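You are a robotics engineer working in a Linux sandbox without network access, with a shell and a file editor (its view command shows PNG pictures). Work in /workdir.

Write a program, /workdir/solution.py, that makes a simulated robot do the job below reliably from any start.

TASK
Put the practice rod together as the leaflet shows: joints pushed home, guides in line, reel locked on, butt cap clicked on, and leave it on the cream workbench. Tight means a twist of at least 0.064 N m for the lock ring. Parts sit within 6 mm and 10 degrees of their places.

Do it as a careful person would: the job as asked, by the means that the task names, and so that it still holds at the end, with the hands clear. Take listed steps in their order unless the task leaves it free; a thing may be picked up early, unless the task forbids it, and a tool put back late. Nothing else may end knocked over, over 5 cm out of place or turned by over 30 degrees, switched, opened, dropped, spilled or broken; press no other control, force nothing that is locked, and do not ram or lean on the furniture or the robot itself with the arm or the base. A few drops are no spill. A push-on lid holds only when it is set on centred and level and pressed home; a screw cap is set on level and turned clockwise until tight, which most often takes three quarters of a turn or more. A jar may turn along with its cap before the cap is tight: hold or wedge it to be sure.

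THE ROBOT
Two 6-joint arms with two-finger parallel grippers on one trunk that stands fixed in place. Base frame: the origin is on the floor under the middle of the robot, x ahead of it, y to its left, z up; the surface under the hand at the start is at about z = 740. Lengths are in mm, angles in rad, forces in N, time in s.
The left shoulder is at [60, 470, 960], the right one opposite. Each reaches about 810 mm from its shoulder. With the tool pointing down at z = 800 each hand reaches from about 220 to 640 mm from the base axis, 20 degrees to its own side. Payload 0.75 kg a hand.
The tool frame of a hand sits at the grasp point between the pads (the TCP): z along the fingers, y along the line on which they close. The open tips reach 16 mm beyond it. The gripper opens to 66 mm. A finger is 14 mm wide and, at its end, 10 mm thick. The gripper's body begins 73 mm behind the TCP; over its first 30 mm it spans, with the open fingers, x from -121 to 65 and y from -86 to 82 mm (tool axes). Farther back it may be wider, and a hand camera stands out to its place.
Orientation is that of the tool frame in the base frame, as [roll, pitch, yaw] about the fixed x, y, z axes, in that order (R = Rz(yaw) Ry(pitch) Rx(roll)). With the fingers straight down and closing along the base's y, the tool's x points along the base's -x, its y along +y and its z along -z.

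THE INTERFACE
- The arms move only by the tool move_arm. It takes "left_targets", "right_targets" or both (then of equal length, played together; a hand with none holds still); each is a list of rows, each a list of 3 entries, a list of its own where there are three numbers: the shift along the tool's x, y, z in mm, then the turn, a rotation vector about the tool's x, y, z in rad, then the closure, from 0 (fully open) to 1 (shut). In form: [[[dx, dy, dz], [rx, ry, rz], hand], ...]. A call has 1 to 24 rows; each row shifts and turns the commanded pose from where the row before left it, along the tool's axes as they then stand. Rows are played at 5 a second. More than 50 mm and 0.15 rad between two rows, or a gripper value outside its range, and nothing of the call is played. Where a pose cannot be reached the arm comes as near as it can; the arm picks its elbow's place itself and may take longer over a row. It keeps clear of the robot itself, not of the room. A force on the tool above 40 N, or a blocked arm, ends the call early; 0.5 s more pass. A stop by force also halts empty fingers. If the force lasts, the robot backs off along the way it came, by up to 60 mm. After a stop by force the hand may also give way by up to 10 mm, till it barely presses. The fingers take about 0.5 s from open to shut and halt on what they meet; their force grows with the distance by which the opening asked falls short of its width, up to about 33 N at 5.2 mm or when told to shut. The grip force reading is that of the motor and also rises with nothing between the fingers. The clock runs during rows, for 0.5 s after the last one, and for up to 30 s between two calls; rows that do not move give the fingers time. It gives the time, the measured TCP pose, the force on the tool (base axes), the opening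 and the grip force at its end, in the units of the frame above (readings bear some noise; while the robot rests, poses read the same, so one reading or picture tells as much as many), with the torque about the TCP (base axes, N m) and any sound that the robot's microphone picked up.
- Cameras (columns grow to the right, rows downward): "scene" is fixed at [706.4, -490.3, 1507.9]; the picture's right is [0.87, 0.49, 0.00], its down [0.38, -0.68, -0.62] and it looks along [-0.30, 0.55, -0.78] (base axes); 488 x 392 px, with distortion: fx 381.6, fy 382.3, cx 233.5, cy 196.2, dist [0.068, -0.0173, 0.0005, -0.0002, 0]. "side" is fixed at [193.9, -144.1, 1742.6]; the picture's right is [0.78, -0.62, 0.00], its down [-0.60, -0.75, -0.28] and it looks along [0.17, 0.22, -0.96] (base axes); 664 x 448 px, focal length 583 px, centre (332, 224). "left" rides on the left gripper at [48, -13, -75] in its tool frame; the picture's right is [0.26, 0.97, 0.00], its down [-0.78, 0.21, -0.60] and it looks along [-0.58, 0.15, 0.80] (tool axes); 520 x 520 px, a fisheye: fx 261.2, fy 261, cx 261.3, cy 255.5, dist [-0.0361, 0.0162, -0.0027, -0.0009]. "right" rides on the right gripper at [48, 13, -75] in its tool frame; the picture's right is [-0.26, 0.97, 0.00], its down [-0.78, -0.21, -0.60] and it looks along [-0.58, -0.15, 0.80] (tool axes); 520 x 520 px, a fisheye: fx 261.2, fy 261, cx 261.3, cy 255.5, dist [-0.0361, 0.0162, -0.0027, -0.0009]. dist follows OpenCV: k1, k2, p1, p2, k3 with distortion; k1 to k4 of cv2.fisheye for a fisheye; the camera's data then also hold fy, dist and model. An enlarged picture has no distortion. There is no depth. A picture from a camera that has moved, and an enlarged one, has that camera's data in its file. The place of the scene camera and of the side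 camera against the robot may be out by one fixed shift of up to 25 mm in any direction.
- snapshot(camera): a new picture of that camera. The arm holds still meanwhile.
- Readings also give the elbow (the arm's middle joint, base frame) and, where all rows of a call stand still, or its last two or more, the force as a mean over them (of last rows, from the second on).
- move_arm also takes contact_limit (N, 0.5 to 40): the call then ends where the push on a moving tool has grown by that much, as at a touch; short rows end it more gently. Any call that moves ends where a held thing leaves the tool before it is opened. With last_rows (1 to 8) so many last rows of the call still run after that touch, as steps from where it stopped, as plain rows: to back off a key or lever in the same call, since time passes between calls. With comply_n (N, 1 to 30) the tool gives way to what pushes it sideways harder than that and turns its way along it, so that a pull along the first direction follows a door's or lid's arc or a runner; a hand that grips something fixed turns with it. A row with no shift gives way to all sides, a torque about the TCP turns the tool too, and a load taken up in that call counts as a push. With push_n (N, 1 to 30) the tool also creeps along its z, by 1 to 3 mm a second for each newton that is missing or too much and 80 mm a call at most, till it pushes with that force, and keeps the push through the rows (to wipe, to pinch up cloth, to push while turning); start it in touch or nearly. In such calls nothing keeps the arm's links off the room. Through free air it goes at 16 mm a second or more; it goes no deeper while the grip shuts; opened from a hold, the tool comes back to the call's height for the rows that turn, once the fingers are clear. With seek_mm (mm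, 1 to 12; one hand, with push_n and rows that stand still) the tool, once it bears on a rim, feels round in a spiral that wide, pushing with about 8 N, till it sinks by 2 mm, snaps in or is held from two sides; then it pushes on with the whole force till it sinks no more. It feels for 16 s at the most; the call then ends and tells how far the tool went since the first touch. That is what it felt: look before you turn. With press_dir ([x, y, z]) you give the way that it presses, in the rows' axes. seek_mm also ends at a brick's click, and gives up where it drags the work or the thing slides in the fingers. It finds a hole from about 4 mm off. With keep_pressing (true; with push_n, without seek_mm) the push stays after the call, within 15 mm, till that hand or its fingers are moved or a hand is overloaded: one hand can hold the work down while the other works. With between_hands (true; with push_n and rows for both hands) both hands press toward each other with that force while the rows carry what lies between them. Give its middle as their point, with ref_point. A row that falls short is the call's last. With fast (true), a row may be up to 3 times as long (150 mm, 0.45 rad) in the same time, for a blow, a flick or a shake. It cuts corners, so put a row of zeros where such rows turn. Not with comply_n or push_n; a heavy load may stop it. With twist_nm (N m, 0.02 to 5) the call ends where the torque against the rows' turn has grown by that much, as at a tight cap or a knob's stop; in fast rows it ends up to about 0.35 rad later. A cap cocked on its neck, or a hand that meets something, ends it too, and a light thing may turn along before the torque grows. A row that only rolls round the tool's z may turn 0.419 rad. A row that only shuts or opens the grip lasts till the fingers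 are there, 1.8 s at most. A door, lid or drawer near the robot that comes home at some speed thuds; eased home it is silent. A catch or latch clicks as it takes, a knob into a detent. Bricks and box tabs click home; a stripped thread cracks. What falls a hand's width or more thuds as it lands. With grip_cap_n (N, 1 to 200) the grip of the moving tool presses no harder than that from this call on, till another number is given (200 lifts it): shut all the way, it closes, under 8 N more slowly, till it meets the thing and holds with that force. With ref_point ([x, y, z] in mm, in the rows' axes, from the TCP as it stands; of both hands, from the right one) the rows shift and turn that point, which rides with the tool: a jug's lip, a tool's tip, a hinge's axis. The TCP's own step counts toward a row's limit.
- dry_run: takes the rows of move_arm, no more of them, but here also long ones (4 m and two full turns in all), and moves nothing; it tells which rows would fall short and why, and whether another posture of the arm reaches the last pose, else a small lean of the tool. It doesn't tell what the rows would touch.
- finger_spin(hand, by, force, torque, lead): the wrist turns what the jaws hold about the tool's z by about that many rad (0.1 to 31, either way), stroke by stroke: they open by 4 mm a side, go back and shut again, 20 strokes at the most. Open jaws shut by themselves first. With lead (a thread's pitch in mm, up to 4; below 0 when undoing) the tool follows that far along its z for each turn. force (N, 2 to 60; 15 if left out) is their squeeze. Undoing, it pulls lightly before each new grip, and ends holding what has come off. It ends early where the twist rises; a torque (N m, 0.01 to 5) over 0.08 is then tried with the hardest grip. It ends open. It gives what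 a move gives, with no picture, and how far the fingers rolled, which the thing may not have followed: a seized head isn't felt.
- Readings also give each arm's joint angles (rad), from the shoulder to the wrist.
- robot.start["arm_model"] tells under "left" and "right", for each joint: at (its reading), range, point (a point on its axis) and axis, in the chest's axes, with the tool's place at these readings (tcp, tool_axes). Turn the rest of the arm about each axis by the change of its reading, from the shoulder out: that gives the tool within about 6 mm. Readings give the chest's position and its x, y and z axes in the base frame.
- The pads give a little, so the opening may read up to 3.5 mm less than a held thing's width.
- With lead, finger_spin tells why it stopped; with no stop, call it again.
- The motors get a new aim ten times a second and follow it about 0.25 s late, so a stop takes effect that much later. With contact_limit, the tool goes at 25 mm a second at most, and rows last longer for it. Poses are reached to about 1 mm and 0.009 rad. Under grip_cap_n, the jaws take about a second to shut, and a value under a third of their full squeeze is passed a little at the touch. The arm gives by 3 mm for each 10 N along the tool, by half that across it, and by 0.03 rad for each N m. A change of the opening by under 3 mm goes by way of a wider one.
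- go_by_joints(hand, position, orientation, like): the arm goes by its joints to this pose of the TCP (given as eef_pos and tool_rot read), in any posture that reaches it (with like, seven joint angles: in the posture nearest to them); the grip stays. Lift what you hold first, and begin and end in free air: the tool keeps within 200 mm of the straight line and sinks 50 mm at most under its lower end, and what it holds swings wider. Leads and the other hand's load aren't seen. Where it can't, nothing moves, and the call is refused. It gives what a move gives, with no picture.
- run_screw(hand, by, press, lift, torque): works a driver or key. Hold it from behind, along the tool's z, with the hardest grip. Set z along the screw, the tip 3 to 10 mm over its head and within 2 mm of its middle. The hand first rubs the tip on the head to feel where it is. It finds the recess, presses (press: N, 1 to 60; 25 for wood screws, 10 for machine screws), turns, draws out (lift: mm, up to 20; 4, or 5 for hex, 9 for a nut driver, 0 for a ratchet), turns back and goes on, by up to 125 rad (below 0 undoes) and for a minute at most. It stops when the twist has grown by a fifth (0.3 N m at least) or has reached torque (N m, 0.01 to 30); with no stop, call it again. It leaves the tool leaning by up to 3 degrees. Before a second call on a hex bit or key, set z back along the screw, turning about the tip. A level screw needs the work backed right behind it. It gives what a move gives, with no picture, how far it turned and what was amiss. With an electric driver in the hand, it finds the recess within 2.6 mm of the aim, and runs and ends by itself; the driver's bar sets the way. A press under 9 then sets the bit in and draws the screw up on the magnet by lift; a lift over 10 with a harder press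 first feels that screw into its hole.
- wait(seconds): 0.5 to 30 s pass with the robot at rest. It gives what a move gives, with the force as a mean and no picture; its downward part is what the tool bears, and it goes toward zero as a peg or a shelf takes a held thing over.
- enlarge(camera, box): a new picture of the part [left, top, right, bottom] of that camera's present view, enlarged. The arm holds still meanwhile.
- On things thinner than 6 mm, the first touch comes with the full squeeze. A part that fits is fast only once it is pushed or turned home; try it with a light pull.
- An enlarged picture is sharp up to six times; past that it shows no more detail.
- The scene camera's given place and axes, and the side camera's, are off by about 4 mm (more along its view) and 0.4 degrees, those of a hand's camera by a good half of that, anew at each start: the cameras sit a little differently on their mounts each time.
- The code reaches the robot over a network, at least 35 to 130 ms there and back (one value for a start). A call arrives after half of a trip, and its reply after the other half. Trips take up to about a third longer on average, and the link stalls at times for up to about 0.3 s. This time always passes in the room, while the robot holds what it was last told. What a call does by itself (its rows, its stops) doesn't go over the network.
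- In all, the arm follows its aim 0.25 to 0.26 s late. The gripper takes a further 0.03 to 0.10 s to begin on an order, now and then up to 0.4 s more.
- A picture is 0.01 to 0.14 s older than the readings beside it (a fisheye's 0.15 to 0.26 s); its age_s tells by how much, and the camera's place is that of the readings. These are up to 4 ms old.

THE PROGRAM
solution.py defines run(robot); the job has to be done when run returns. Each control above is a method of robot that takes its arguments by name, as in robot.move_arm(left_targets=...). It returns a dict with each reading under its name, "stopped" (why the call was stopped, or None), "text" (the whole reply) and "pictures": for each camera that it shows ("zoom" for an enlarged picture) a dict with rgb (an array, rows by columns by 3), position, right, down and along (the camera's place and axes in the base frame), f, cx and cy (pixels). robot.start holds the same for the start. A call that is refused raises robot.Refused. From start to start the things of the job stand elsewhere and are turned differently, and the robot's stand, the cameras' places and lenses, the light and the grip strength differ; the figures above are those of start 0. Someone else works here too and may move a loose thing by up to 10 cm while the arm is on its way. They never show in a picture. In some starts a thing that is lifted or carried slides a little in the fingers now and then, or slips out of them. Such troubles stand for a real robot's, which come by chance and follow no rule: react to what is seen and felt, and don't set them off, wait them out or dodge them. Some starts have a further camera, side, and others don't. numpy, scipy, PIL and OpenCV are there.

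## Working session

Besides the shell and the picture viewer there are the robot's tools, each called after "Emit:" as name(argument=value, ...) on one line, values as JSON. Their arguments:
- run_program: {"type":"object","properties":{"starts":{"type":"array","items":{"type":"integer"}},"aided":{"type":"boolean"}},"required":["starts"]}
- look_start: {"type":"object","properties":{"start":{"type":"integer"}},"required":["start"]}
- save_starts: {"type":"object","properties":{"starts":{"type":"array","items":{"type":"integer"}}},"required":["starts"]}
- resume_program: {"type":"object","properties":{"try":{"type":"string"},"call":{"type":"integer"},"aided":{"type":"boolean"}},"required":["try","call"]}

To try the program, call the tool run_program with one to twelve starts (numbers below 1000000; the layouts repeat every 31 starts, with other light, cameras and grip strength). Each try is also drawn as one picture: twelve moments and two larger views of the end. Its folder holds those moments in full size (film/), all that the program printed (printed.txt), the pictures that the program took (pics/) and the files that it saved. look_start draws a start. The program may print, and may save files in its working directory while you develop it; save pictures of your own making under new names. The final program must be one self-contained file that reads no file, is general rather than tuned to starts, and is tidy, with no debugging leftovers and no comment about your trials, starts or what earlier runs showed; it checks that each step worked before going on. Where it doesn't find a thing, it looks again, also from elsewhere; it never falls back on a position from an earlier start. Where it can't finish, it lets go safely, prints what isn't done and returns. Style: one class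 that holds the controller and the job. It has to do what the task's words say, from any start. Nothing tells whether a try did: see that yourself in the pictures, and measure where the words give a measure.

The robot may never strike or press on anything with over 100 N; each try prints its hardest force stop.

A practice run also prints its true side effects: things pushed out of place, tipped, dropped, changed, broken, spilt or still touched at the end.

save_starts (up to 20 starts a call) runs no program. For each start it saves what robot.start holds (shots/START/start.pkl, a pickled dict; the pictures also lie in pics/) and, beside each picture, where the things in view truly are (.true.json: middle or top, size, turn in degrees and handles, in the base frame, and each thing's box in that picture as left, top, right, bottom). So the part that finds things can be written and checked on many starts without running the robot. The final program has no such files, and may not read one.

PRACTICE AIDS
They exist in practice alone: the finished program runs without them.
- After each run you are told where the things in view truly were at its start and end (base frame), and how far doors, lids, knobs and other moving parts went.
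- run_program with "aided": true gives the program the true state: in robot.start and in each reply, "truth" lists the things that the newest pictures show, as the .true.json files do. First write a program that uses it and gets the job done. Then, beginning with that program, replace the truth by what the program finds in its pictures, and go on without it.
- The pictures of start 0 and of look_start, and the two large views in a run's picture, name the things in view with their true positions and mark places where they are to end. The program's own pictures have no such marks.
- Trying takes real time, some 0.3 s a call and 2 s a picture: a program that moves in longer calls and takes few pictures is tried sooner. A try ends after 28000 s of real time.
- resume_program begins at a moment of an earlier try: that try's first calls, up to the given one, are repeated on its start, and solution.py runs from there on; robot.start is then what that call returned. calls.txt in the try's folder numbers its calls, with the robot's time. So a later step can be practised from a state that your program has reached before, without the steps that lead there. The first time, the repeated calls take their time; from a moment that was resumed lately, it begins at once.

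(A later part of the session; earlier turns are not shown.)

```bash
cd /workdir && cat src/e_ctrl.py
```

```text
MOUNT = {'left': pose(rot([-0.5441, -0.4184, 1.2642]), [48, -13, -75.3]),
         'right': pose(rot([-0.4489, -0.582, 1.7593]), [48, 13, -75.3])}
DOWN = axes_xz(-X, -Z)
PARK = {h: pose(DOWN, [300, 380 * SIDE[h], 1020]) for h in HANDS}


class Setback(Exception):
    """A step did not work; it may be tried again."""


class RodBuilder:
    """The controller of both arms, and the job."""

    def __init__(self, robot):
        self.robot = robot
        self.joints, self.width = {}, {}
        self.note(robot.start)
        self.aim, self.plan = dict(self.joints), dict(self.joints)
        self.offset = {h: np.zeros(6) for h in HANDS}
        self.lag = {h: np.array([[-3, -24, -9, -3, -3, -3], [3, 10, 6, 3, 3, 3]]) * 1e-3 for h in HANDS}
        self.trend = {h: np.zeros(6) for h in HANDS}
        self.closure = {h: 0.0 for h in HANDS}
        self.mount = dict(MOUNT)
        self.lens = robot.start['pictures']
        self.back = 590.0
        self.held = {h: None for h in HANDS}
        self.place = {}
        self.rod = ['red']
        self.skew = np.eye(4)
        self.twist = 0.0

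    # ------------------------------------------------------------- moving

    def note(self, reply):
        self.reply = reply
        for h in HANDS:
            self.joints[h] = np.delete(reply[h + '_joint angles'], 2) * SENSE[h]
            self.width[h] = reply[h + '_width']

    def angles(self, hand):
        return self.joints[hand] + self.offset[hand]

    def tool(self, hand):
        return forward(hand, self.angles(hand))

    def planned(self, hand):
        return forward(hand, self.plan[hand])

    def reach(self, hand, T, bend=None):
        q = posture(hand, T, 0, bend or np.sign(self.plan[hand][4]))
        if q is None:
            raise Setback(f'the {hand} hand cannot reach {T[:3, 3].round()}')
        return q

    def path(self, hand, goal):
        """Joint angles on the way to given joint angles, or on the straight way to a pose."""
        if goal.ndim == 1:
            return np.linspace(self.plan[hand], goal, 25)
        way = [self.reach(hand, between(self.planned(hand), goal, t)) for t in np.linspace(0, 1, 25)[1:]]
        return np.array([self.plan[hand], *way])

    def rows(self, hand, way):
        """Rows that lead through the joint angles, each joint aimed ahead by what its friction holds it back."""
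        rows, (low, high) = [], self.lag[hand]
        for q in way:
            self.trend[hand] = np.clip(self.trend[hand] + (q - self.plan[hand]) / 0.0015, -1, 1)
            aim = q - self.offset[hand] + (high + low + self.trend[hand] * (high - low)) / 2
            d = gap(forward(hand, self.aim[hand]), forward(hand, aim))
            aim = self.aim[hand] + (aim - self.aim[hand]) / max(1, norm(d[:3]) / 47, norm(d[3:]) / 0.143)
            step = inv(forward(hand, self.aim[hand])) @ forward(hand, aim)
            rows.append([step[:3, 3].tolist(), rotvec(step[:3, :3]).tolist(), self.closure[hand]])
            self.aim[hand], self.plan[hand] = aim, q
        return rows

    def play(self, ways, rest=1, **options):
        """Leads the hands through joint angles, one set a row. Gives the reason of a stop, if any."""
        count = len(next(iter(ways.values()))) + rest
        ways = {h: np.vstack([way] + [way[-1]] * rest) for h, way in ways.items()}
        before = dict(self.joints)
        for i in range(0, count, 24):
            rows = {h + '_targets': self.rows(h, way[i:i + 24]) for h, way in ways.items()}
            self.note(self.robot.move_arm(**rows, **options))
            watch(self)
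            if self.reply['stopped'] or 'out of reach' in self.reply['text']:
                for h in ways:
                    self.aim[h], self.plan[h] = self.joints[h], self.angles(h)
                log('STOP', self.reply['stopped'] or 'fell short')
                return self.reply['stopped'] or 'fell short'
        for h in ways if not options else ():
            for k in np.flatnonzero((abs(self.joints[h] - before[h]) > 0.08) & (abs(self.trend[h]) == 1)):
                side = int(self.trend[h][k] > 0)
                self.lag[h][side, k] += 0.3 * np.clip(self.aim[h][k] - self.joints[h][k] - self.lag[h][side, k], -0.01, 0.01)

    def move(self, goals, step=22, swing=0.1, rest=1, **options):
        """Moves one or both hands; a row covers about `step` mm and `swing` rad at most."""
        ways = {h: self.path(h, goal) for h, goal in goals.items()}
        count = 2
        for h, way in ways.items():
            poses = [forward(h, q) for q in way]
            d = np.array([gap(a, b) for a, b in zip(poses, poses[1:])])
            count = max(count, 24 * norm(d[:, :3]).max() / step, 24 * norm(d[:, 3:]).max() / swing,
                        24 * abs(np.diff(way, axis=0)).max() / 0.2)
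        pace = np.ones(int(np.ceil(count))) if count < 6 else np.r_[0.3, 0.7, np.ones(int(count) - 1), 0.7, 0.3]
        t = 24 * np.cumsum(pace) / pace.sum()
        return self.play({h: np.column_stack([np.interp(t, range(25), c) for c in way.T]) for h, way in ways.items()},
                         rest, **options)

    def relax(self, *hands):
        """Takes the push out of the arms, where they stand."""
        for h in hands:
            self.plan[h], self.trend[h] = self.angles(h), np.zeros(6)
        self.play({h: [self.plan[h]] for h in hands})

    def grip(self, hand, width, rows=3, **options):
        """Opens or shuts the fingers while the arm stands."""
        self.closure[hand] = float(np.clip(1 - width / 66, 0, 1))
        self.play({hand: [self.plan[hand]]}, rows - 1, **options)

    # ----------------------------------------------------------- planning

    def load(self, hand):
        """Balls that cover what a hand holds, in the tool's frame."""
        part = self.held[hand]
        if not part:
            return ()
        names = self.rod if part.name in self.rod else [part.name]
        k = names.index(part.name)
        B = rod_balls(-PITCH * k, PITCH * (len(names) - 1 - k) + (BUTT if names[-1] == 'butt' else LENGTH))
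        return at4(part.H, B)

    def clearance(self, hand, way):
        """For each of these joint angles: the room to the other arm, and to everything else."""
        other = OTHER[hand]
        still = np.vstack(balls(other, self.angles(other), self.width[other], self.load(other)))
        width, carried, room = max(self.width[hand], 66 * (1 - self.closure[hand])), self.load(hand), []
        for q in way:
            body, arm, load = balls(hand, q, width, carried)
            moving = np.vstack([body, arm[:-3], load])
            room.append((apart(moving, still), min(apart(load, arm), room_clearance(moving, self.back))))
        return np.array(room)

    def route(self, hand, end):
        """Joint angles by which an arm gets through free air to `end`, or None."""
        start = self.plan[hand]
        ends = self.clearance(hand, (start, end))
        if ends[1, 0] < 0:
            return None

        def free(stops):
            way = np.vstack([np.linspace(a, b, int(norm((b - a) * WEIGHT) / 0.1) + 6) for a, b in zip(stops, stops[1:])])
            need = np.minimum(*[c - 3 + 25 * norm((way - q) * WEIGHT)[:, None] for c, q in zip(ends, (start, end))])
            return all((self.clearance(hand, way[k::6]) >= np.minimum(20, need[k::6])).all() for k in (3, 0, 5, 1, 4, 2))

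        dice, routes = np.random.default_rng(2), [[start, end]]
        for k in range(600):
            shares = ([0.5], [0.1], [0.9], [0.15, 0.85])[k % 4]
            common = dice.standard_normal(6) * dice.uniform(0.3, 2) / WEIGHT
            vias = [start + t * (end - start) + common + dice.standard_normal(6) * 0.2 / WEIGHT for t in shares]
            vias = np.clip(vias, LIMITS[:, 0] + 0.1, LIMITS[:, 1] - 0.1)
            vias[:, 4] = np.maximum(abs(vias[:, 4]), 0.4) * np.sign(np.where(np.array(shares) < 0.5, start[4], end[4]))
            routes.append([start, *vias, end])
        routes.sort(key=lambda stops: norm(np.diff(stops, axis=0) * WEIGHT).sum())
        return next(filter(free, routes), None)

    def make_way(self, hand, needed):
        """Shifts a hand aside, by as little as frees the room that the balls `needed` take."""
        ways = unit([(x, y * SIDE[hand], z) for x in (0, -1) for y in (1, 0) for z in (0, 1)][:-2] + [Z - X])
        for d in [far * way for far in (50, 100, 160, 230, 320) for way in ways]:
            q = posture(hand, shift(d) @ self.planned(hand), 0.08, np.sign(self.plan[hand][4]))
            if (q is not None and apart(np.vstack(balls(hand, q, self.width[hand], self.load(hand))), needed) > 40
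                    and self.clearance(hand, [q]).min() > 15):
                return self.travel(hand, q, False)
        self.travel(hand, self.reach(hand, PARK[hand], 1), False)

    def travel(self, hand, goal, yielding=True):
        """Takes a hand through free air to a pose or to joint angles; the other arm makes way if it has to."""
        end = goal if goal.ndim == 1 else self.reach(hand, goal)
        if yielding and self.clearance(hand, [end])[0, 0] < 30:
            log('making way for', hand)
            self.make_way(OTHER[hand], np.vstack(balls(hand, end, 66, self.load(hand))))
        route = self.route(hand, end)
        if route is None and yielding:
            log('making way (park) for', hand)
            self.make_way(OTHER[hand], np.vstack([np.vstack(balls(hand, q, 66, self.load(hand)))
                                                  for q in np.linspace(self.plan[hand], end, 8)]))
            route = self.route(hand, end)
        if route is None:
            raise Setback(f'there is no free way for the {hand} hand {self.clearance(hand, (self.plan[hand], end))}')
        log('travel', hand, len(route), self.clearance(hand, [route[0], end]).ravel().round())
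        for a, b in zip(route, route[1:]):
            if a[4] * b[4] < 0:
                before, after = (a + (b - a) * np.clip((abs(a[4]) + d) / abs(b[4] - a[4]), 0, 1) for d in (-0.35, 0.35))
                self.swing(hand, before)
                self.bend_wrist(hand, after)
            self.swing(hand, b)

    def swing(self, hand, q):
        if self.move({hand: q}, step=30, swing=0.08 if len(self.load(hand)) > 15 else 0.12):
            raise Setback(f'the {hand} hand was stopped on its way')

    def bend_wrist(self, hand, q):
        """Takes the wrist through its straight posture, which rows of poses cannot do."""
        aim = q - self.offset[hand]
        T = forward(hand, aim)
        self.note(self.robot.go_by_joints(hand=hand, position=T[:3, 3].tolist(), like=np.insert(aim * SENSE[hand], 2, 0).tolist(),
                                          orientation=Rotation.from_matrix(T[:3, :3]).as_euler('xyz').tolist()))
        self.aim[hand], self.plan[hand] = aim, q
        log('bent', hand, (self.angles(hand) - q) * 1e3, self.reply['stopped'])
        if abs(self.angles(hand) - q).max() > 0.15:
            self.aim[hand], self.plan[hand] = self.joints[hand], self.angles(hand)
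            raise Setback(f'the {hand} wrist did not come round')

    def stage(self, scene, centre, toward, bend):
        """Finds where in the air two hands best work together.

        `scene(u)` gives each hand's poses in the rod's frame, and a cost, for a free number u. The point
        `centre` of the rod comes near the middle of the bench, and its butt end points about along `toward`.
        """
        loads = {h: self.load(h) for h in HANDS}

        def rod_pose(z):
            R = axes_xz(toward, -X) @ rot([0, 0.2 * z[3], 0.2 * z[4]]) @ turn(0, z[5] * 2)
            return pose(R, [410, 0, 980] + z[:3] * [50, 70, 60]) @ shift(-centre, 0, 0)

        def cost(z):
            W, (poses, total) = rod_pose(z), scene(z[6])
            ways = {h: [posture(h, W @ T, 0.06, bend[h]) for T in poses[h]] for h in poses}
            if any(q is None for way in ways.values() for q in way) or max(np.ptp(w, axis=0).max() for w in ways.values()) > 1.5:
                return 1e6 + z @ z
            for h, way in ways.items():
                edge = np.min([leeway(q) for q in way], 0) - [0, 0, 0.3, 0, -0.15, 0, 0.1]
                total += 60 * (np.maximum(0.35 - edge, 0) ** 2).sum()
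                total += max(0.2, len(loads[h]) / 60) * norm((way[0] - self.plan[h]) * WEIGHT)
            for k in (0, -1):
                (body_a, arm_a, load_a), (body_b, arm_b, load_b) = (balls(h, ways[h][k], 20, loads[h]) for h in poses)
                bodies = np.vstack([body_a, body_b, load_a, load_b])
                room = [room_clearance(np.vstack([bodies, arm_a[:-3], arm_b[:-3]]), self.back), apart(arm_a, arm_b),
                        apart(arm_a[1:], np.vstack([body_b, load_a, load_b])),
                        apart(arm_b[1:], np.vstack([body_a, load_a, load_b]))]
                total += (np.maximum(40 - np.array(room), 0) ** 2).sum() / 150
            return total + 0.25 * z[:5] @ z[:5]

        dice = np.random.default_rng(3)
        tried = [(cost(z), z) for z in dice.standard_normal((500, 7))]
        for size in (0.4, 0.3, 0.2, 0.12, 0.08):
            tried = sorted(tried, key=lambda t: t[0])[:5]
            tried += [(cost(z), z) for _, near in tried for z in near + size * dice.standard_normal((14, 7))]
        best, z = min(tried, key=lambda t: t[0])
        log('stage', best, z, *[posture(h, rod_pose(z) @ p[0], 0, bend[h]) for h, p in scene(z[6])[0].items()])
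        if best > 60:
            raise Setback('there is no room for both hands')
        return rod_pose(z), z[6]

    # ------------------------------------------------------------- seeing

    def eye(self, hand):
        return self.tool(hand) @ self.mount[hand]

    def look(self, hand, points=None):
        """A picture from a hand's camera: the whole of it, or the part about some points."""
        if points is not None:
            uv = project(make_view(self.lens[hand], self.eye(hand)), np.array(points))
            half = max(44, np.ptp(uv, axis=0).max() / 2 + 12)
            if half < 130:
                u, v = np.clip((uv.min(0) + uv.max(0)) / 2, half, 520 - half)
                box = [float(x) for x in (u - half, v - half, u + half, v + half)]
                return make_view(self.robot.enlarge(camera=hand, box=box)['pictures']['zoom'], self.eye(hand))
        return make_view(self.robot.snapshot(camera=hand)['pictures'][hand], self.eye(hand))

    def screens(self):
        return [(self.tool(h), fingers(self.width[h])) for h in HANDS]

    def find_mount(self, hand):
        """Learns how the camera sits on the hand from where it sees the fingers."""
        view = self.look(hand)
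        view.T = MOUNT[hand]
        seen = fit(view, finger_outline(self.width[hand]), np.eye(4), shift(view.T[:3, 3]), (2.8, 2.2, 3.2, 0.2, 0.2, 0.2))
        self.mount[hand] = inv(seen.T) @ MOUNT[hand]
        return seen.edges > 0.75

    def sight_poses(self, hand, target, count):
        """Postures that show a target and together tell the most about the joints' zero errors."""
        dice, choices, screen = np.random.default_rng(1), [], fingers(40)
        while len(choices) < 80:
            R = turn(1, dice.uniform(-1.5, 0.4)) @ turn(0, dice.uniform(-0.5, 0.5)) @ DOWN @ turn(2, dice.uniform(-2, 2))
            T = pose(R, dice.uniform((260, -170, 900), (480, 170, 1040)) + Y * max(0, SIDE[hand]) * 160)
            view, q = Bag(**{**vars(make_view({**self.lens[hand], 'rgb': 0})), 'T': T @ self.mount[hand]}), posture(hand, T, 0.15)
            if (q is not None and abs(q[3]) < 2.2 and unit(view.T[:3, 3] - target)[2] > 0.45
                    and norm(project(view, target) - view.c) < 160 and self.clearance(hand, [q]).min() > 25
                    and not any(hides(f, self.mount[hand][:3, 3], at(inv(T), [target]))[0] for f in screen)):
                choices.append(q)
        known, chosen = np.eye(6) * 1e-2, []
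        gains = [np.column_stack([gap(forward(hand, q), forward(hand, q + d)) * [1, 1, 1, 200, 200, 200]
                                  for d in np.eye(6) * 1e-3]) for q in choices]
        for _ in range(count):
            i = max(range(len(choices)), key=lambda i: np.linalg.slogdet(known + gains[i].T @ gains[i])[1])
            known += gains[i].T @ gains[i]
            gains.pop(i)
            chosen.append(choices.pop(i))
        return sorted(chosen, key=lambda q: q[5])

    def find_offsets(self, shape, T, views=6):
        """Learns the joints' zero errors by looking at one standing thing from many postures."""
        seen = []
        corners = [(x, y, 0) for x in (-110, 110) for y in (-85, 85)]
        for hand in HANDS:
            for q in self.sight_poses(hand, T[:3, 3], views):
                self.travel(hand, q)
                view = self.look(hand, at(T, corners))
                found = fit(view, shape, T, view.T, (8, 8, 8, 3, 3, 3), self.screens(), step=4)
                found = fit(view, shape, found.T, found.T, (4, 4, 4, 3, 3, 3), self.screens(), step=4)
                log('cal', hand, q, found.edges, found.colour, gap(T, found.T) * S6, view=view, shape=shape, T=found.T)
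                if found.edges > 0.5:
                    seen.append((hand, self.joints[hand], inv(self.tool(hand)) @ found.T))
            self.travel(hand, self.reach(hand, PARK[hand], 1))
        dump('cal', (seen, T))

        def misfit(x):
            place = pose(turn(2, x[14]) @ T[:3, :3], T[:3, 3] + [x[12], x[13], 0])
            errors = [gap(forward(h, q + x[6 * HANDS.index(h):][:6]), place @ inv(M)) / [1.5, 1.5, 1.5, .007, .007, .007]
                      for h, q, M in seen]
            return np.concatenate(errors + [x[:12] / np.tile([0.015, 0.015, 0.015, 0.04, 0.04, 0.04], 2)])

        best = least_squares(misfit, np.zeros(15), loss='soft_l1', f_scale=2, x_scale='jac')
        log('offsets', best.x[:12] / DEG, best.x[12:] / [1, 1, DEG], 'rms', best.fun[:-12].std())
        self.offset = {'left': best.x[:6], 'right': best.x[6:12]}
        self.plan = {h: self.plan[h] + self.offset[h] for h in HANDS}
        return pose(turn(2, best.x[14]) @ T[:3, :3], T[:3, 3] + [*best.x[12:14], 0])
```

```bash
cd /workdir && cat src/f_job.py
```

```text
    # ------------------------------------------------------------ holding

    def carried(self, hand):
        return self.tool(hand) @ self.held[hand].H

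    def shape(self, name):
        """A part together with the parts that are joined to it."""
        if name not in self.rod:
            return SHAPES[name]
        k = self.rod.index(name)
        return [solid for i, other in enumerate(self.rod) if abs(i - k) < 2
                for solid in placed(SHAPES[other], shift(PITCH * (i - k), 0, 0))]

    def see(self, hand, name, T, spread, frame=None, points=None):
        """Looks at a part that is expected at T, and gives its pose. The doubt widens if it is not met there."""
        view, shape = self.look(hand, None if points is None else at(T, points)), self.shape(name)
        frame = T @ shift(100, 0, 0) if frame is None else frame
        for wider in (1, 2.5):
            found = fit(view, shape, T, frame, np.multiply(spread, wider), self.screens())
            log('see', hand, name, found.edges, found.colour, int(found.count), gap(frame, found.T @ inv(T) @ frame) * S6,
                view=view, shape=shape, T=found.T)
            if found.edges + 0.2 * found.colour > 0.65 and found.count > 15:
                return found.T
        raise Setback(f'the {name} part is not where it was')

    def grip_frame(self, hand):
        """The axes about which a held part can slide and swing between the pads."""
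        T = self.tool(hand)
        return pose(axes_xz(self.carried(hand)[:3, 0], T[:3, 2]), at(T, PAD))

    def check_hold(self, hand):
        """Sees how a part lies in the fingers now."""
        part = self.held[hand]
        if self.width[hand] < 0.8:
            raise Setback(f'the {part.name} part is not in the {hand} hand')
        T = self.see(hand, part.name, self.carried(hand), (2, 1, 2, 2, 2, 1), self.grip_frame(hand))
        part.H = inv(self.tool(hand)) @ T
        log('   held at', at(inv(part.H), PAD), 'dir', part.H[:3, 0], 'g', grip_roll(part.H) / DEG, 'w', self.width[hand])

    def pick(self, hand, name, grips, opening):
        """Lifts a part off the bench by the first of `grips(pose)` that the hand can reach."""
        T = self.place[name]
        choice = next((k for k, G in enumerate(grips(T))
                       if all(posture(hand, shift(0, 0, up) @ G, 0.06) is not None for up in (0, 110))), None)
        if choice is None:
            raise Setback(f'the {hand} hand cannot reach the {name} part')
        self.closure[hand] = 0.0
        self.travel(hand, self.reach(hand, shift(0, 0, 70) @ grips(T)[choice], 1))
        T = self.see(hand, name, T, (4, 4, 4, 3, 1.5, 1.5))
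        self.closure[hand] = 1 - opening / 66
        self.move({hand: shift(0, 0, 22) @ grips(T)[choice]}, step=10)
        T = self.place[name] = self.see(hand, name, T, (2, 2, 2, 2, 0.5, 0.5))
        self.move({hand: grips(T)[choice]}, step=6)
        H = inv(self.tool(hand)) @ T
        log('   before closing', at(inv(H), PAD))
        self.grip(hand, 0, 4)
        self.held[hand] = Bag(name=name, H=shift(0, -at(H, at(inv(H), PAD) * X)[1], 0) @ H)
        self.move({hand: shift(0, 0, 25) @ self.planned(hand)}, step=8, rest=0)
        self.move({hand: shift(0, 0, 70) @ self.planned(hand)})
        self.check_hold(hand)

    def pick_rod_part(self, hand, name):
        s, tilt = {'red': (78, 0), 'yellow': (78, 22), 'butt': (68, 20)}.get(name, (58, 20))
        self.pick(hand, name, lambda T: [grasp(T, s, rot(T[:3, 0] * lean * DEG) @ -Z, -1, tilt * DEG)
                                         for lean in (0, 5, -5, 10, -10, 15, -15, 20, -20, 26, -26, 32, -32)],
                  42 if name == 'butt' else 28)

    def hand_over(self, giver, name, s, roll, play=8, tilt=15, opening=40):
        """The other hand takes the upright rod by a part, at s, with its camera toward the butt."""
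        taker, part = OTHER[giver], self.held[giver]
        onward = shift(PITCH * (ORDER.index(name) - ORDER.index(part.name)), 0, 0)

        def grip_at(T, u):
            return grasp(T, s, T[:3, :3] @ turn(0, (roll + play * u) * DEG) @ Z, 1, tilt * DEG)

        def scene(u):
            G, H = grip_at(np.eye(4), u), inv(part.H @ onward)
            close = apart(*[at4(T, hand_balls(h, 20))[8:] for h, T in ((giver, H), (taker, G))])
            return {giver: [H, H @ shift(0, 0, -60), H], taker: [G @ shift(0, 0, -45), G]}, u * u + (max(0, 15 - close) / 3) ** 2

        W, u = self.stage(scene, (s + at(inv(part.H @ onward), PAD)[0]) / 2, -Z, {giver: np.sign(self.plan[giver][4]), taker: -1})
        self.travel(giver, W @ inv(part.H @ onward))
        self.check_hold(giver)
        self.closure[taker] = 1 - opening / 66
        T = self.carried(giver) @ onward
        self.travel(taker, self.reach(taker, grip_at(T, u) @ shift(0, 0, -45), -1), False)
        T = self.see(taker, name, T, (4, 4, 4, 3, 2, 2), T @ shift(s, 0, 0))
        self.move({taker: grip_at(T, u) @ shift(0, 0, -16)}, step=8)
        T = self.see(taker, name, T, (2, 2, 2, 2, 1, 1), T @ shift(s, 0, 0))
        self.move({taker: grip_at(T, u)}, step=5)
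        H = inv(self.tool(taker)) @ T
        log('   before closing', at(inv(H), PAD), 'g', grip_roll(H) / DEG)
        self.grip(taker, 0, 4)
        if self.width[taker] < 0.8:
            raise Setback(f'the {taker} hand missed the rod')
        self.held[taker] = Bag(name=name, H=shift(0, -at(H, s * X)[1], 0) @ H)
        self.relax(giver, taker)
        self.let_go(giver)
        self.check_hold(taker)

    def let_go(self, hand, back=60):
        self.grip(hand, min(66, self.width[hand] + 26))
        self.held[hand] = None
        self.move({hand: self.planned(hand) @ shift(0, 0, -back)}, step=12)

    # ------------------------------------------------------------ joining

    def relate(self, holder, points, doubt):
        """Sees two held parts with both cameras, and learns by what skew the worker's pose differs from its reading."""
        worker, skew = OTHER[holder], self.skew
        shape = {h: SHAPES[self.held[h].name] for h in HANDS}
        place = {holder: self.carried(holder), worker: skew @ self.carried(worker)}
        frame = {holder: self.grip_frame(holder), worker: skew @ self.grip_frame(worker)}
        points = np.vstack([at(place[holder], points[0]), at(place[worker], points[1])])
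        views = {holder: self.look(holder, points), worker: self.look(worker, at(inv(skew), points))}
        views[worker].T = skew @ views[worker].T
        screens = [(self.tool(holder), fingers(self.width[holder])), (skew @ self.tool(worker), fingers(self.width[worker]))]
        for wider in (1, 3):
            solids = screens + [(place[h], shape[h]) for h in HANDS if doubt < 2]
            T = {h: fit(views[h], shape[h], place[h], frame[h], np.array([1, 0.4, 1, 0.1, 1, 0.5]) * wider, solids, 1.2).T
                 for h in HANDS}
            arm = nudger(shift(points.mean(0)), np.array([1, 1, 1, 0.4, 0.4, 0.4]) * doubt * wider)
            z = hunt([(views[holder], shape[worker], lambda z: arm(z) @ T[worker]),
                      (views[worker], shape[holder], lambda z: np.linalg.inv(arm(z)) @ T[holder])], solids, 1.2)
            slide = {h: nudger(frame[h], (1, 0.4, 1.5, 0.1, 2, 0.5)) for h in HANDS}
            sightings = [(views[holder], shape[holder], lambda z: slide[holder](z[:, 6:12]) @ T[holder]),
                         (views[holder], shape[worker], lambda z: arm(z[:, :6]) @ slide[worker](z[:, 12:]) @ T[worker]),
                         (views[worker], shape[worker], lambda z: slide[worker](z[:, 12:]) @ T[worker]),
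                         (views[worker], shape[holder],
                          lambda z: np.linalg.inv(arm(z[:, :6])) @ slide[holder](z[:, 6:12]) @ T[holder])]
            z, found = polish(sightings, np.r_[z, np.zeros(12)], solids, 1.2)
            log('relate', np.array([f.edges for f in found]), [int(f.count) for f in found], gap(found[0].T, found[1].T)[3:] / DEG, at(inv(found[0].T), found[1].T[:3, 3]),
                view=views[holder], shape=shape[holder], T=found[0].T, more=[(shape[worker], found[1].T)], quiet=True)
            log(view=views[worker], shape=shape[worker], T=found[2].T, more=[(shape[holder], found[3].T)])
            if min(f.edges for f in found) > 0.5 and np.mean([f.edges for f in found]) > 0.7 and min(f.count for f in found) > 8:
                self.held[holder].H = inv(self.tool(holder)) @ found[0].T
                self.held[worker].H = inv(skew @ self.tool(worker)) @ found[2].T
                self.skew = arm(z[None, :6])[0] @ skew
                return views[holder]
        raise Setback('the two parts are not seen together')

    def relation(self, holder):
        """The pose of the worker's part in the frame of the holder's."""
        return inv(self.carried(holder)) @ self.skew @ self.carried(OTHER[holder])

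    def sight_joint(self, holder, doubt=1):
        """Sees how spigot and ferrule stand to each other, with the roll taken from the dots."""
        worker = OTHER[holder]
        view = self.relate(holder, ([168 * X], [34 * X]), doubt)
        for h, s, T, slide in ((holder, 173.4, self.carried(holder), 2), (worker, 29.8, self.skew @ self.carried(worker), 6)):
            dot = find_dot(view, self.held[h].name, T, s, slide)
            if dot is not None:
                self.held[h].H = self.held[h].H @ pose(turn(0, dot[1]))
                if h == worker and T[:3, 0] @ (T[:3, 3] - at(self.carried(holder), 190 * X)) < 0:
                    self.skew = shift(dot[0] * T[:3, 0]) @ self.skew
        M = self.relation(holder)
        log('   joint', M[:3, 3] - LENGTH * X, rotvec(M[:3, :3]) / DEG)
        return M

    def aimed(self, holder, goal, share=1.0):
        """The worker's pose that takes its part, by a share of the way, to `goal` in the frame of the holder's part."""
        A, M = inv(self.skew) @ self.carried(holder), self.relation(holder)
        return A @ between(M, goal, share) @ inv(M) @ inv(A) @ self.planned(OTHER[holder])

    def onward(self, holder, d):
        """The worker's planned pose, shifted by d in the axes of the holder's part."""
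        return shift((inv(self.skew) @ self.carried(holder))[:3, :3] @ d) @ self.planned(OTHER[holder])

    def line_up(self, holder, goal, run_up, sight, doubt):
        """Brings the worker's part to `goal`, till `sight()` finds it there within `doubt` (mm and degrees).

        Friction makes a joint's place depend on its way there, so each joint always comes from the side
        from which it comes on the stroke that follows: from `run_up`.
        """
        worker, sides = OTHER[holder], None
        for attempt in range(10):
            G = self.aimed(holder, goal, 0.75 if attempt else 1)
            q = self.reach(worker, G)
            back = self.reach(worker, self.onward(holder, run_up) @ inv(self.planned(worker)) @ G) - q
            sides = np.sign(back) if sides is None else sides
            self.move({worker: q + sides * np.maximum(abs(back), 0.012)}, step=8, rest=0)
            self.move({worker: q}, step=5)
            error = gap(goal, sight()) * [1, 1, 1, 1 / DEG, 1 / DEG, 1 / DEG]
            if norm(error / doubt) < 1 + 0.08 * attempt:
                return
        raise Setback(f'the {self.held[worker].name} part does not come into line')

    def join(self, holder):
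        """Pushes the spigot of the worker's part home in the ferrule of the holder's, dots in line."""
        worker = OTHER[holder]
        a, b = self.held[holder], self.held[worker]
        poses = {holder: [inv(a.H), inv(a.H) @ shift(0, 0, -70), shift(6, 0, 0) @ inv(a.H)],
                 worker: [shift(LENGTH + 45, 0, 0) @ inv(b.H), shift(PITCH - 12, 0, 0) @ inv(b.H)]}
        W, _ = self.stage(lambda u: (poses, u * u), LENGTH, -Z, {worker: 1, holder: -1})
        self.travel(holder, W @ inv(a.H))
        self.check_hold(holder)
        self.travel(worker, self.carried(holder) @ poses[worker][0], False)
        self.check_hold(worker)
        self.skew = np.eye(4)
        self.move({worker: self.carried(holder) @ shift(LENGTH + 11, 0, 0) @ inv(b.H)}, step=8)
        self.sight_joint(holder, 4)

        def in_line(s):
            return pose(turn(0, -0.6 * self.twist), s * X)

        for attempt in range(4):
            self.line_up(holder, in_line(LENGTH + 4.5), 13 * X, lambda: self.sight_joint(holder), (4, 1.3, 1.3, 4, 3, 3))
            before = self.plan[worker]
            self.move({worker: self.onward(holder, (LENGTH - 7 - self.relation(holder)[0, 3]) * X)}, step=3)
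            M = self.sight_joint(holder)
            if norm(M[1:3, 3]) < 1.5 and M[0, 3] < LENGTH - 2.5:
                break
            log('MISSED')
            self.move({worker: before}, step=5)
            self.sight_joint(holder, 1.5)
        else:
            raise Setback(f'the {b.name} spigot does not find its ferrule')
        for depth in (14, 15.5, 17, 17.5):
            self.move({worker: self.aimed(holder, in_line(LENGTH - depth), 0.9)}, step=3)
            if abs(gap(self.sight_joint(holder), in_line(0))[3]) < 2.2 * DEG:
                break
        for extra in (7, 11, 15):
            home = self.onward(holder, (PITCH - extra - self.relation(holder)[0, 3]) * X)
            self.move({worker: home, holder: shift(0.4 * extra * self.carried(holder)[:3, 0]) @ self.planned(holder)}, step=4)
            state(self, 'pushed')
            self.relax(holder, worker)
            M = self.sight_joint(holder, 1.5)
            if M[0, 3] < PITCH + 1.2:
                self.rod.append(b.name)
                self.twist += rotvec(M[:3, :3])[0]
                self.let_go(holder)
                return
        raise Setback(f'the {b.name} spigot does not go home')
```

```bash
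cd /workdir && cat dev/mk.sh dev/dbg.py dev/e15.py dev/e16.py dev/e17.py dev/V.py dev/sub.py dev/d.py
```

```text
#!/bin/bash
cd /workdir; cat src/[a-f]_*.py dev/dbg.py > solution.py
if [ -n "$2" ]; then echo "CK='$(cat $2)'" >> solution.py; else echo "CK=None" >> solution.py; fi
cat $(for f in ${1//,/ }; do echo dev/$f; done) >> solution.py; python3 -c "import ast;ast.parse(open('/workdir/solution.py').read())"


import pickle, os
np.set_printoptions(precision=2,suppress=True,linewidth=200)
S6=np.array([1,1,1,1/DEG,1/DEG,1/DEG]); _N=[0]; ME=[None]
def _draw(view,shape,T,screens=(),step=2.,im=None,col=(255,0,255)):
    if im is None: im=view.rgb.astype(np.uint8).copy()
    e,k=marks(view,shape,T,screens,step)
    for u in project(view,at(T,e[:,:3])): cv2.circle(im,tuple(int(round(x*16)) for x in u),12,col,-1,cv2.LINE_AA,4)
    return im
def dump(n,o): pickle.dump(o,open(n+'.pkl','wb'))
def log(*a,view=None,shape=None,T=None,more=(),quiet=False):
    t=''
    if view is not None:
        im=view.rgb.astype(np.uint8).copy()
        for sh,TT in ([(shape,T)] if shape is not None else [])+list(more): im=_draw(view,sh,TT,ME[0].screens() if ME[0] else (),im=im)
        _N[0]+=1; t='[%d]'%_N[0]; cv2.imwrite('d%03d.jpg'%_N[0],im[...,::-1],[1,92])
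        pickle.dump(dict(rgb=view.rgb.astype(np.uint8),T=view.T,model=view.model,dist=view.dist,f=view.f,c=view.c,fitT=T,more=[m[1] for m in more],tag=a[:3],
                         tools={h:ME[0].tool(h) for h in HANDS},width=dict(ME[0].width)),open('d%03d.pkl'%_N[0],'wb'))
    if not a: return
    with open('log.txt','a') as f: print('%6.1f'%ME[0].reply['clock'],t,*[('%.2f'%x if isinstance(x,(float,np.floating)) else x) for x in a],file=f)
SLOT={'yellow':(-68,1,'R'),'blue':(-34,1,'D'),'red':(0,1,'L'),'white':(34,-1,'L'),'green':(68,-1,'R')}
def slot(n):
    v,d,g=SLOT[n]; x=X*d; left=np.cross(Z,-x); z={'L':left,'R':-left,'D':-Z}[g]
    return pose(axes_xz(x,z),[-100*d,v,0])
def restT(t): return pose(rot(Z*np.radians(t['yaw'])),[*t['centre'][:2],764])
def TR(r): return {t['name']:t for t in r['truth']}
def state(b,tag,hs=HANDS):
    r=b.reply
    for h in hs: log(tag,h,'p',b.tool(h)[:3,3],'lag',(b.aim[h]-b.joints[h])*1e3,'F',r[h+'_force'],'w',r[h+'_width'],r[h+'_grasp_force'],r['stopped'] or '',r.get('sound',''))
def overview(b,cam='side',P=(380,0,900),half=110):
    v=make_view(b.lens[cam]); u=project(v,np.array(P,float)); H,W=v.rgb.shape[:2]; hh=half*H/W
    u=np.clip(u,[half,hh],[W-half,H-hh])
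    p=b.robot.enlarge(camera=cam,box=[float(x) for x in(u[0]-half,u[1]-hh,u[0]+half,u[1]+hh)])['pictures']['zoom']; log('overview',view=make_view(p))
import base64, zlib
class Count:
    def __init__(s,r,n=0): s.r=r; s.n=n; s.start=r.start; s.Refused=r.Refused
    def __getattr__(s,k):
        f=getattr(s.r,k)
        def g(**kw):
            s.n+=1; o=f(**kw)
            with open('texts.txt','a') as t: print(s.n,k,{a:b for a,b in kw.items() if 'targets' not in a},'\n'.join(l for l in o['text'].split('\n') if not l.startswith(('left_','right_','chest','truth')))[:400].replace('\n',' | '),file=t)
            return o
        return g
def ckpt(b,name,**extra):
    d={k:v for k,v in b.__dict__.items() if k not in('robot','reply','lens')}
    d['reply0']={k:v for k,v in b.reply.items() if k not in('pictures','truth')}
    d['lens']={c:{**p,'rgb':np.zeros_like(p['rgb'])} for c,p in b.lens.items()}
    open(f'ck_{name}_{b.robot.n}.b64','w').write(base64.b64encode(zlib.compress(pickle.dumps((d,extra,b.robot.n)))).decode()); log('CKPT',name,b.robot.n)
def begin(robot):
    if CK:
        d,extra,n=pickle.loads(zlib.decompress(base64.b64decode(CK)))
        b=RodBuilder.__new__(RodBuilder); b.__dict__.update(d); b.robot=Count(robot,n); b.reply=b.__dict__.get('reply0',{'clock':0}); ('left_width' in robot.start) and b.note(robot.start); ME[0]=b; b.__dict__.setdefault('plan',{h:b.angles(h) for h in HANDS}); return b,Bag(**extra)
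    b=RodBuilder(Count(robot)); ME[0]=b; return b,None
_W={}
def watch(b):
    r=b.reply
    for h in HANDS:
        if b.held[h] and b.closure[h]==1:
            w,f=r[h+'_width'],r[h+'_grasp_force']
            if f<14: log('TROUBLE',h,b.held[h].name,'w',w,'f',f)
    if r.get('sound') or 'sound' in r['text'] or 'click' in r['text']: log('SOUND',r.get('sound'),[l for l in r['text'].split('\n') if 'sound' in l or 'click' in l])
def truthlog(b,*names):
    t=TR(b.robot.snapshot(camera='scene')) 
    for n,v in t.items():
        if any(k in n for k in names): log('TRUTH',n,v.get('centre'),v.get('yaw'),v.get('size'))

def run(robot):
    import traceback
    try: main(robot)
    except Exception as e:
        log('CRASH',traceback.format_exc()); print('CRASH',repr(e)[:200])
        if 'Fake' in type(robot).__name__: raise
def buttT(t):
    a=np.radians(t['yaw']); x=heading(a)
    if x[1]>0: x=-x
    z=np.cross(Z,-x)
    return pose(axes_xz(x,z),np.array([*t['centre'][:2],766])-138.5*x-0.5*z)
def calibrate(b,robot):
    t=TR(robot.start); b.back=t['cork-gripped butt section']['centre'][0]+40
    b.move({h:b.reach(h,PARK[h]) for h in HANDS},step=30)
    for h in HANDS: log(h,b.find_mount(h),b.mount[h][:3,3])
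    ALL=sum([placed(section(n),slot(n)) for n in SLOT],[])
    R0=b.find_offsets(ALL,restT(t['section rest']))
    b.place={n:R0@slot(n) for n in SLOT}; b.place['butt']=buttT(t['cork-gripped butt section']); b.t0=t
    ckpt(b,'cal')
def joints(b):
    ROLL={'red':206,'yellow':156,'green':134,'blue':206}
    for i,n in enumerate(SECTIONS):
        if i<len(b.rod)-(b.held['right'] is None): continue
        b.pick_rod_part('left',n)
        if i: b.join('right')
        if n=='white': break
        b.hand_over('left',n,155,ROLL[n]); ckpt(b,'over_'+n)
    ckpt(b,'white')
    b.hand_over('left','blue',60,-10,25)
    b.hand_over('right','white',155,190); ckpt(b,'over_white')
    b.pick_rod_part('right','butt')
    b.join('left'); ckpt(b,'butt')
def main(robot):
    b,k=begin(robot)
    if not k: calibrate(b,robot)
    joints(b)
    b.check_hold('right')
def peek(b,hand,P,size,az,el,dist,tag):
    """camera at distance from P, azimuth az (from P), elevation el"""
    d=heading(az*DEG)*np.cos(el*DEG)+Z*np.sin(el*DEG); best=None
    for roll in range(0,360,20):
      for off in (10,25,38):
        R=axes_xz(np.cross(d,Z) if el<89 else X,-d)@turn(2,roll*DEG)@turn(0,-off*DEG)
        T=pose(R,P+dist*d)@inv(b.mount[hand]); q=posture(hand,T,0.1)
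        if q is None: continue
        B=np.vstack(balls(hand,q,66)[:2]); zc=(B[:,2]-B[:,3]).min()
        if zc<800 or b.clearance(hand,[q]).min()<8: continue
        c=norm((q-b.plan[hand])*WEIGHT)+off/40
        if best is None or c<best[0]: best=(c,q)
    if best is None: log('no view',tag,az,el); return
    b.travel(hand,best[1]); pts=[P+size*v for v in (X,-X,Y,-Y,Z,-Z)]
    log(tag,az,el,view=b.look(hand,pts))
def survey(b):
    t=b.t0
    for name,size,views in (('butt cap',16,[(180,80,140),(120,40,170),(-120,40,170)]),):
        P=np.array(t[name]['centre'],float); hand='right' if P[1]<60 else 'left'
        for az,el,dist in views: peek(b,hand,P,size,az,el,dist,name)
    for s,size,views in ((188,16,[(180,35,150),(-130,35,150),(180,80,140)]),(255,26,[(180,35,150),(-110,35,160),(180,80,140)]),(30,28,[(180,35,150)])):
        for az,el,dist in views: peek(b,'right',at(b.place['butt'],s*X),size,az,el,dist,'butt %d'%s)
def main(robot):
    b,k=begin(robot)
    if not k: calibrate(b,robot)
    if abs(b.t0['small fly reel']['centre'][0]-382)<2: return survey(b)
    joints(b)
    b.check_hold('right')
import sys,pickle,glob,json,time
from PIL import Image
for f in ('a_geom','b_parts','c_vis','d_arm'): exec(open(f'/workdir/src/{f}.py').read())
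np.set_printoptions(precision=2,suppress=True,linewidth=200)
from common import load,truth,sheet,pic,CAM
def draw(view,shape,T,screens=(),step=2.,sc=1,im=None,col=(255,0,255),gam=1):
    if im is None: im=cv2.resize((255*(view.rgb/255)**gam).astype(np.uint8),None,fx=sc,fy=sc,interpolation=cv2.INTER_CUBIC)
    e,k=marks(view,shape,T,screens,step)
    for u in project(view,at(T,e[:,:3])): cv2.circle(im,tuple(int(round(x*16)) for x in (u+.5)*sc-.5),14,col,-1,cv2.LINE_AA,4)
    return im
def crop(im,view,shape,T,sc=1,m=20):
    e,k=marks(view,shape,T,(),2.); u=project(view,at(T,e[:,:3]))*sc
    a=np.maximum(u.min(0)-m,0).astype(int); b=(u.max(0)+m).astype(int); return im[a[1]:b[1],a[0]:b[0]]
def lab(im,t): im=np.ascontiguousarray(im); cv2.putText(im,t,(4,14),0,.5,(0,0,0),3); cv2.putText(im,t,(4,14),0,.5,(0,255,255),1); return im
import lib0
MOUNT={'left':pose(CAM['left'][:3,:3],[48,-13,-75.3]),'right':pose(CAM['right'][:3,:3],[48,13,-75.3])}
def calib(pics,h,w=66.):
    r=fit([make_view(p,MOUNT[h]) for p in pics],finger_outline(w),np.eye(4),shift(MOUNT[h][:3,3]),(2.5,1.8,2.8,.2,.2,.2))
    return inv(r.T)@MOUNT[h],r
# rest frame -> section pose
SLOT={'yellow':(-68,1,'R'),'blue':(-34,1,'D'),'red':(0,1,'L'),'white':(34,-1,'L'),'green':(68,-1,'R')}
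def slot(n):
    v,d,g=SLOT[n]; x=X*d; left=np.cross(Z,-x); z={'L':left,'R':-left,'D':-Z}[g]
    return pose(axes_xz(x,z),[-100*d,v,0])
def moved(shape,T):
    out=[]
    for s in shape:
        if s.kind=='lathe': out.append(lathe(s.parts,s.rims,T@s.T))
        elif s.kind=='wire': out.append(wire(at(T,s.points),s.gauge))
    return out
def restT(t): return pose(rot(Z*np.radians(t['yaw'])),[*t['centre'][:2],764])
def log(*a,**k): print(*a)
def dview(run,i):
    d=pickle.load(open(glob.glob(f'/workdir/runs/{run}*/d{i:03d}.pkl')[0],'rb'))
    return Bag(rgb=d['rgb'].astype(np.float32),T=d['T'],model=d['model'],dist=d['dist'],f=d['f'],c=d['c'],maps={}),d
def sub(f,a,b,n=1):
    f='/workdir/'+f; s=open(f).read(); assert s.count(a)>=1,(f,a); open(f,'w').write(s.replace(a,b,n))
def cut(f,a,b,new):
    """replace from the start of a up to the start of b (b=None: end)"""
    f='/workdir/'+f; s=open(f).read(); i=s.index(a); j=len(s) if b is None else s.index(b,i+1); open(f,'w').write(s[:i]+new+s[j:])
import sys,glob,cv2,numpy as np
from common import sheet
runs=sorted(glob.glob('/workdir/runs/*')); r=runs[int(sys.argv[1])] if sys.argv[1][0]=='-' else glob.glob('/workdir/runs/'+sys.argv[1]+'*')[0]
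cols=int(sys.argv[2]); sc=float(sys.argv[3]); idx=[]; ims=[]
for a in sys.argv[4:]:
    if '-' in a: x,y=a.split('-'); idx+=range(int(x),int(y)+1)
    else: idx.append(int(a))
for i in idx:
    im=cv2.imread(f"{r}/d{i:03d}.jpg") if glob.glob(f"{r}/d{i:03d}.jpg") else None
    if im is None: continue
    im=cv2.resize(im[...,::-1],None,fx=sc,fy=sc,interpolation=cv2.INTER_AREA if sc<1 else cv2.INTER_CUBIC); cv2.putText(im,str(i),(5,20),0,.7,(0,255,255),2); ims.append(im)
sheet(ims,cols,'/workdir/v/s1.png')
```

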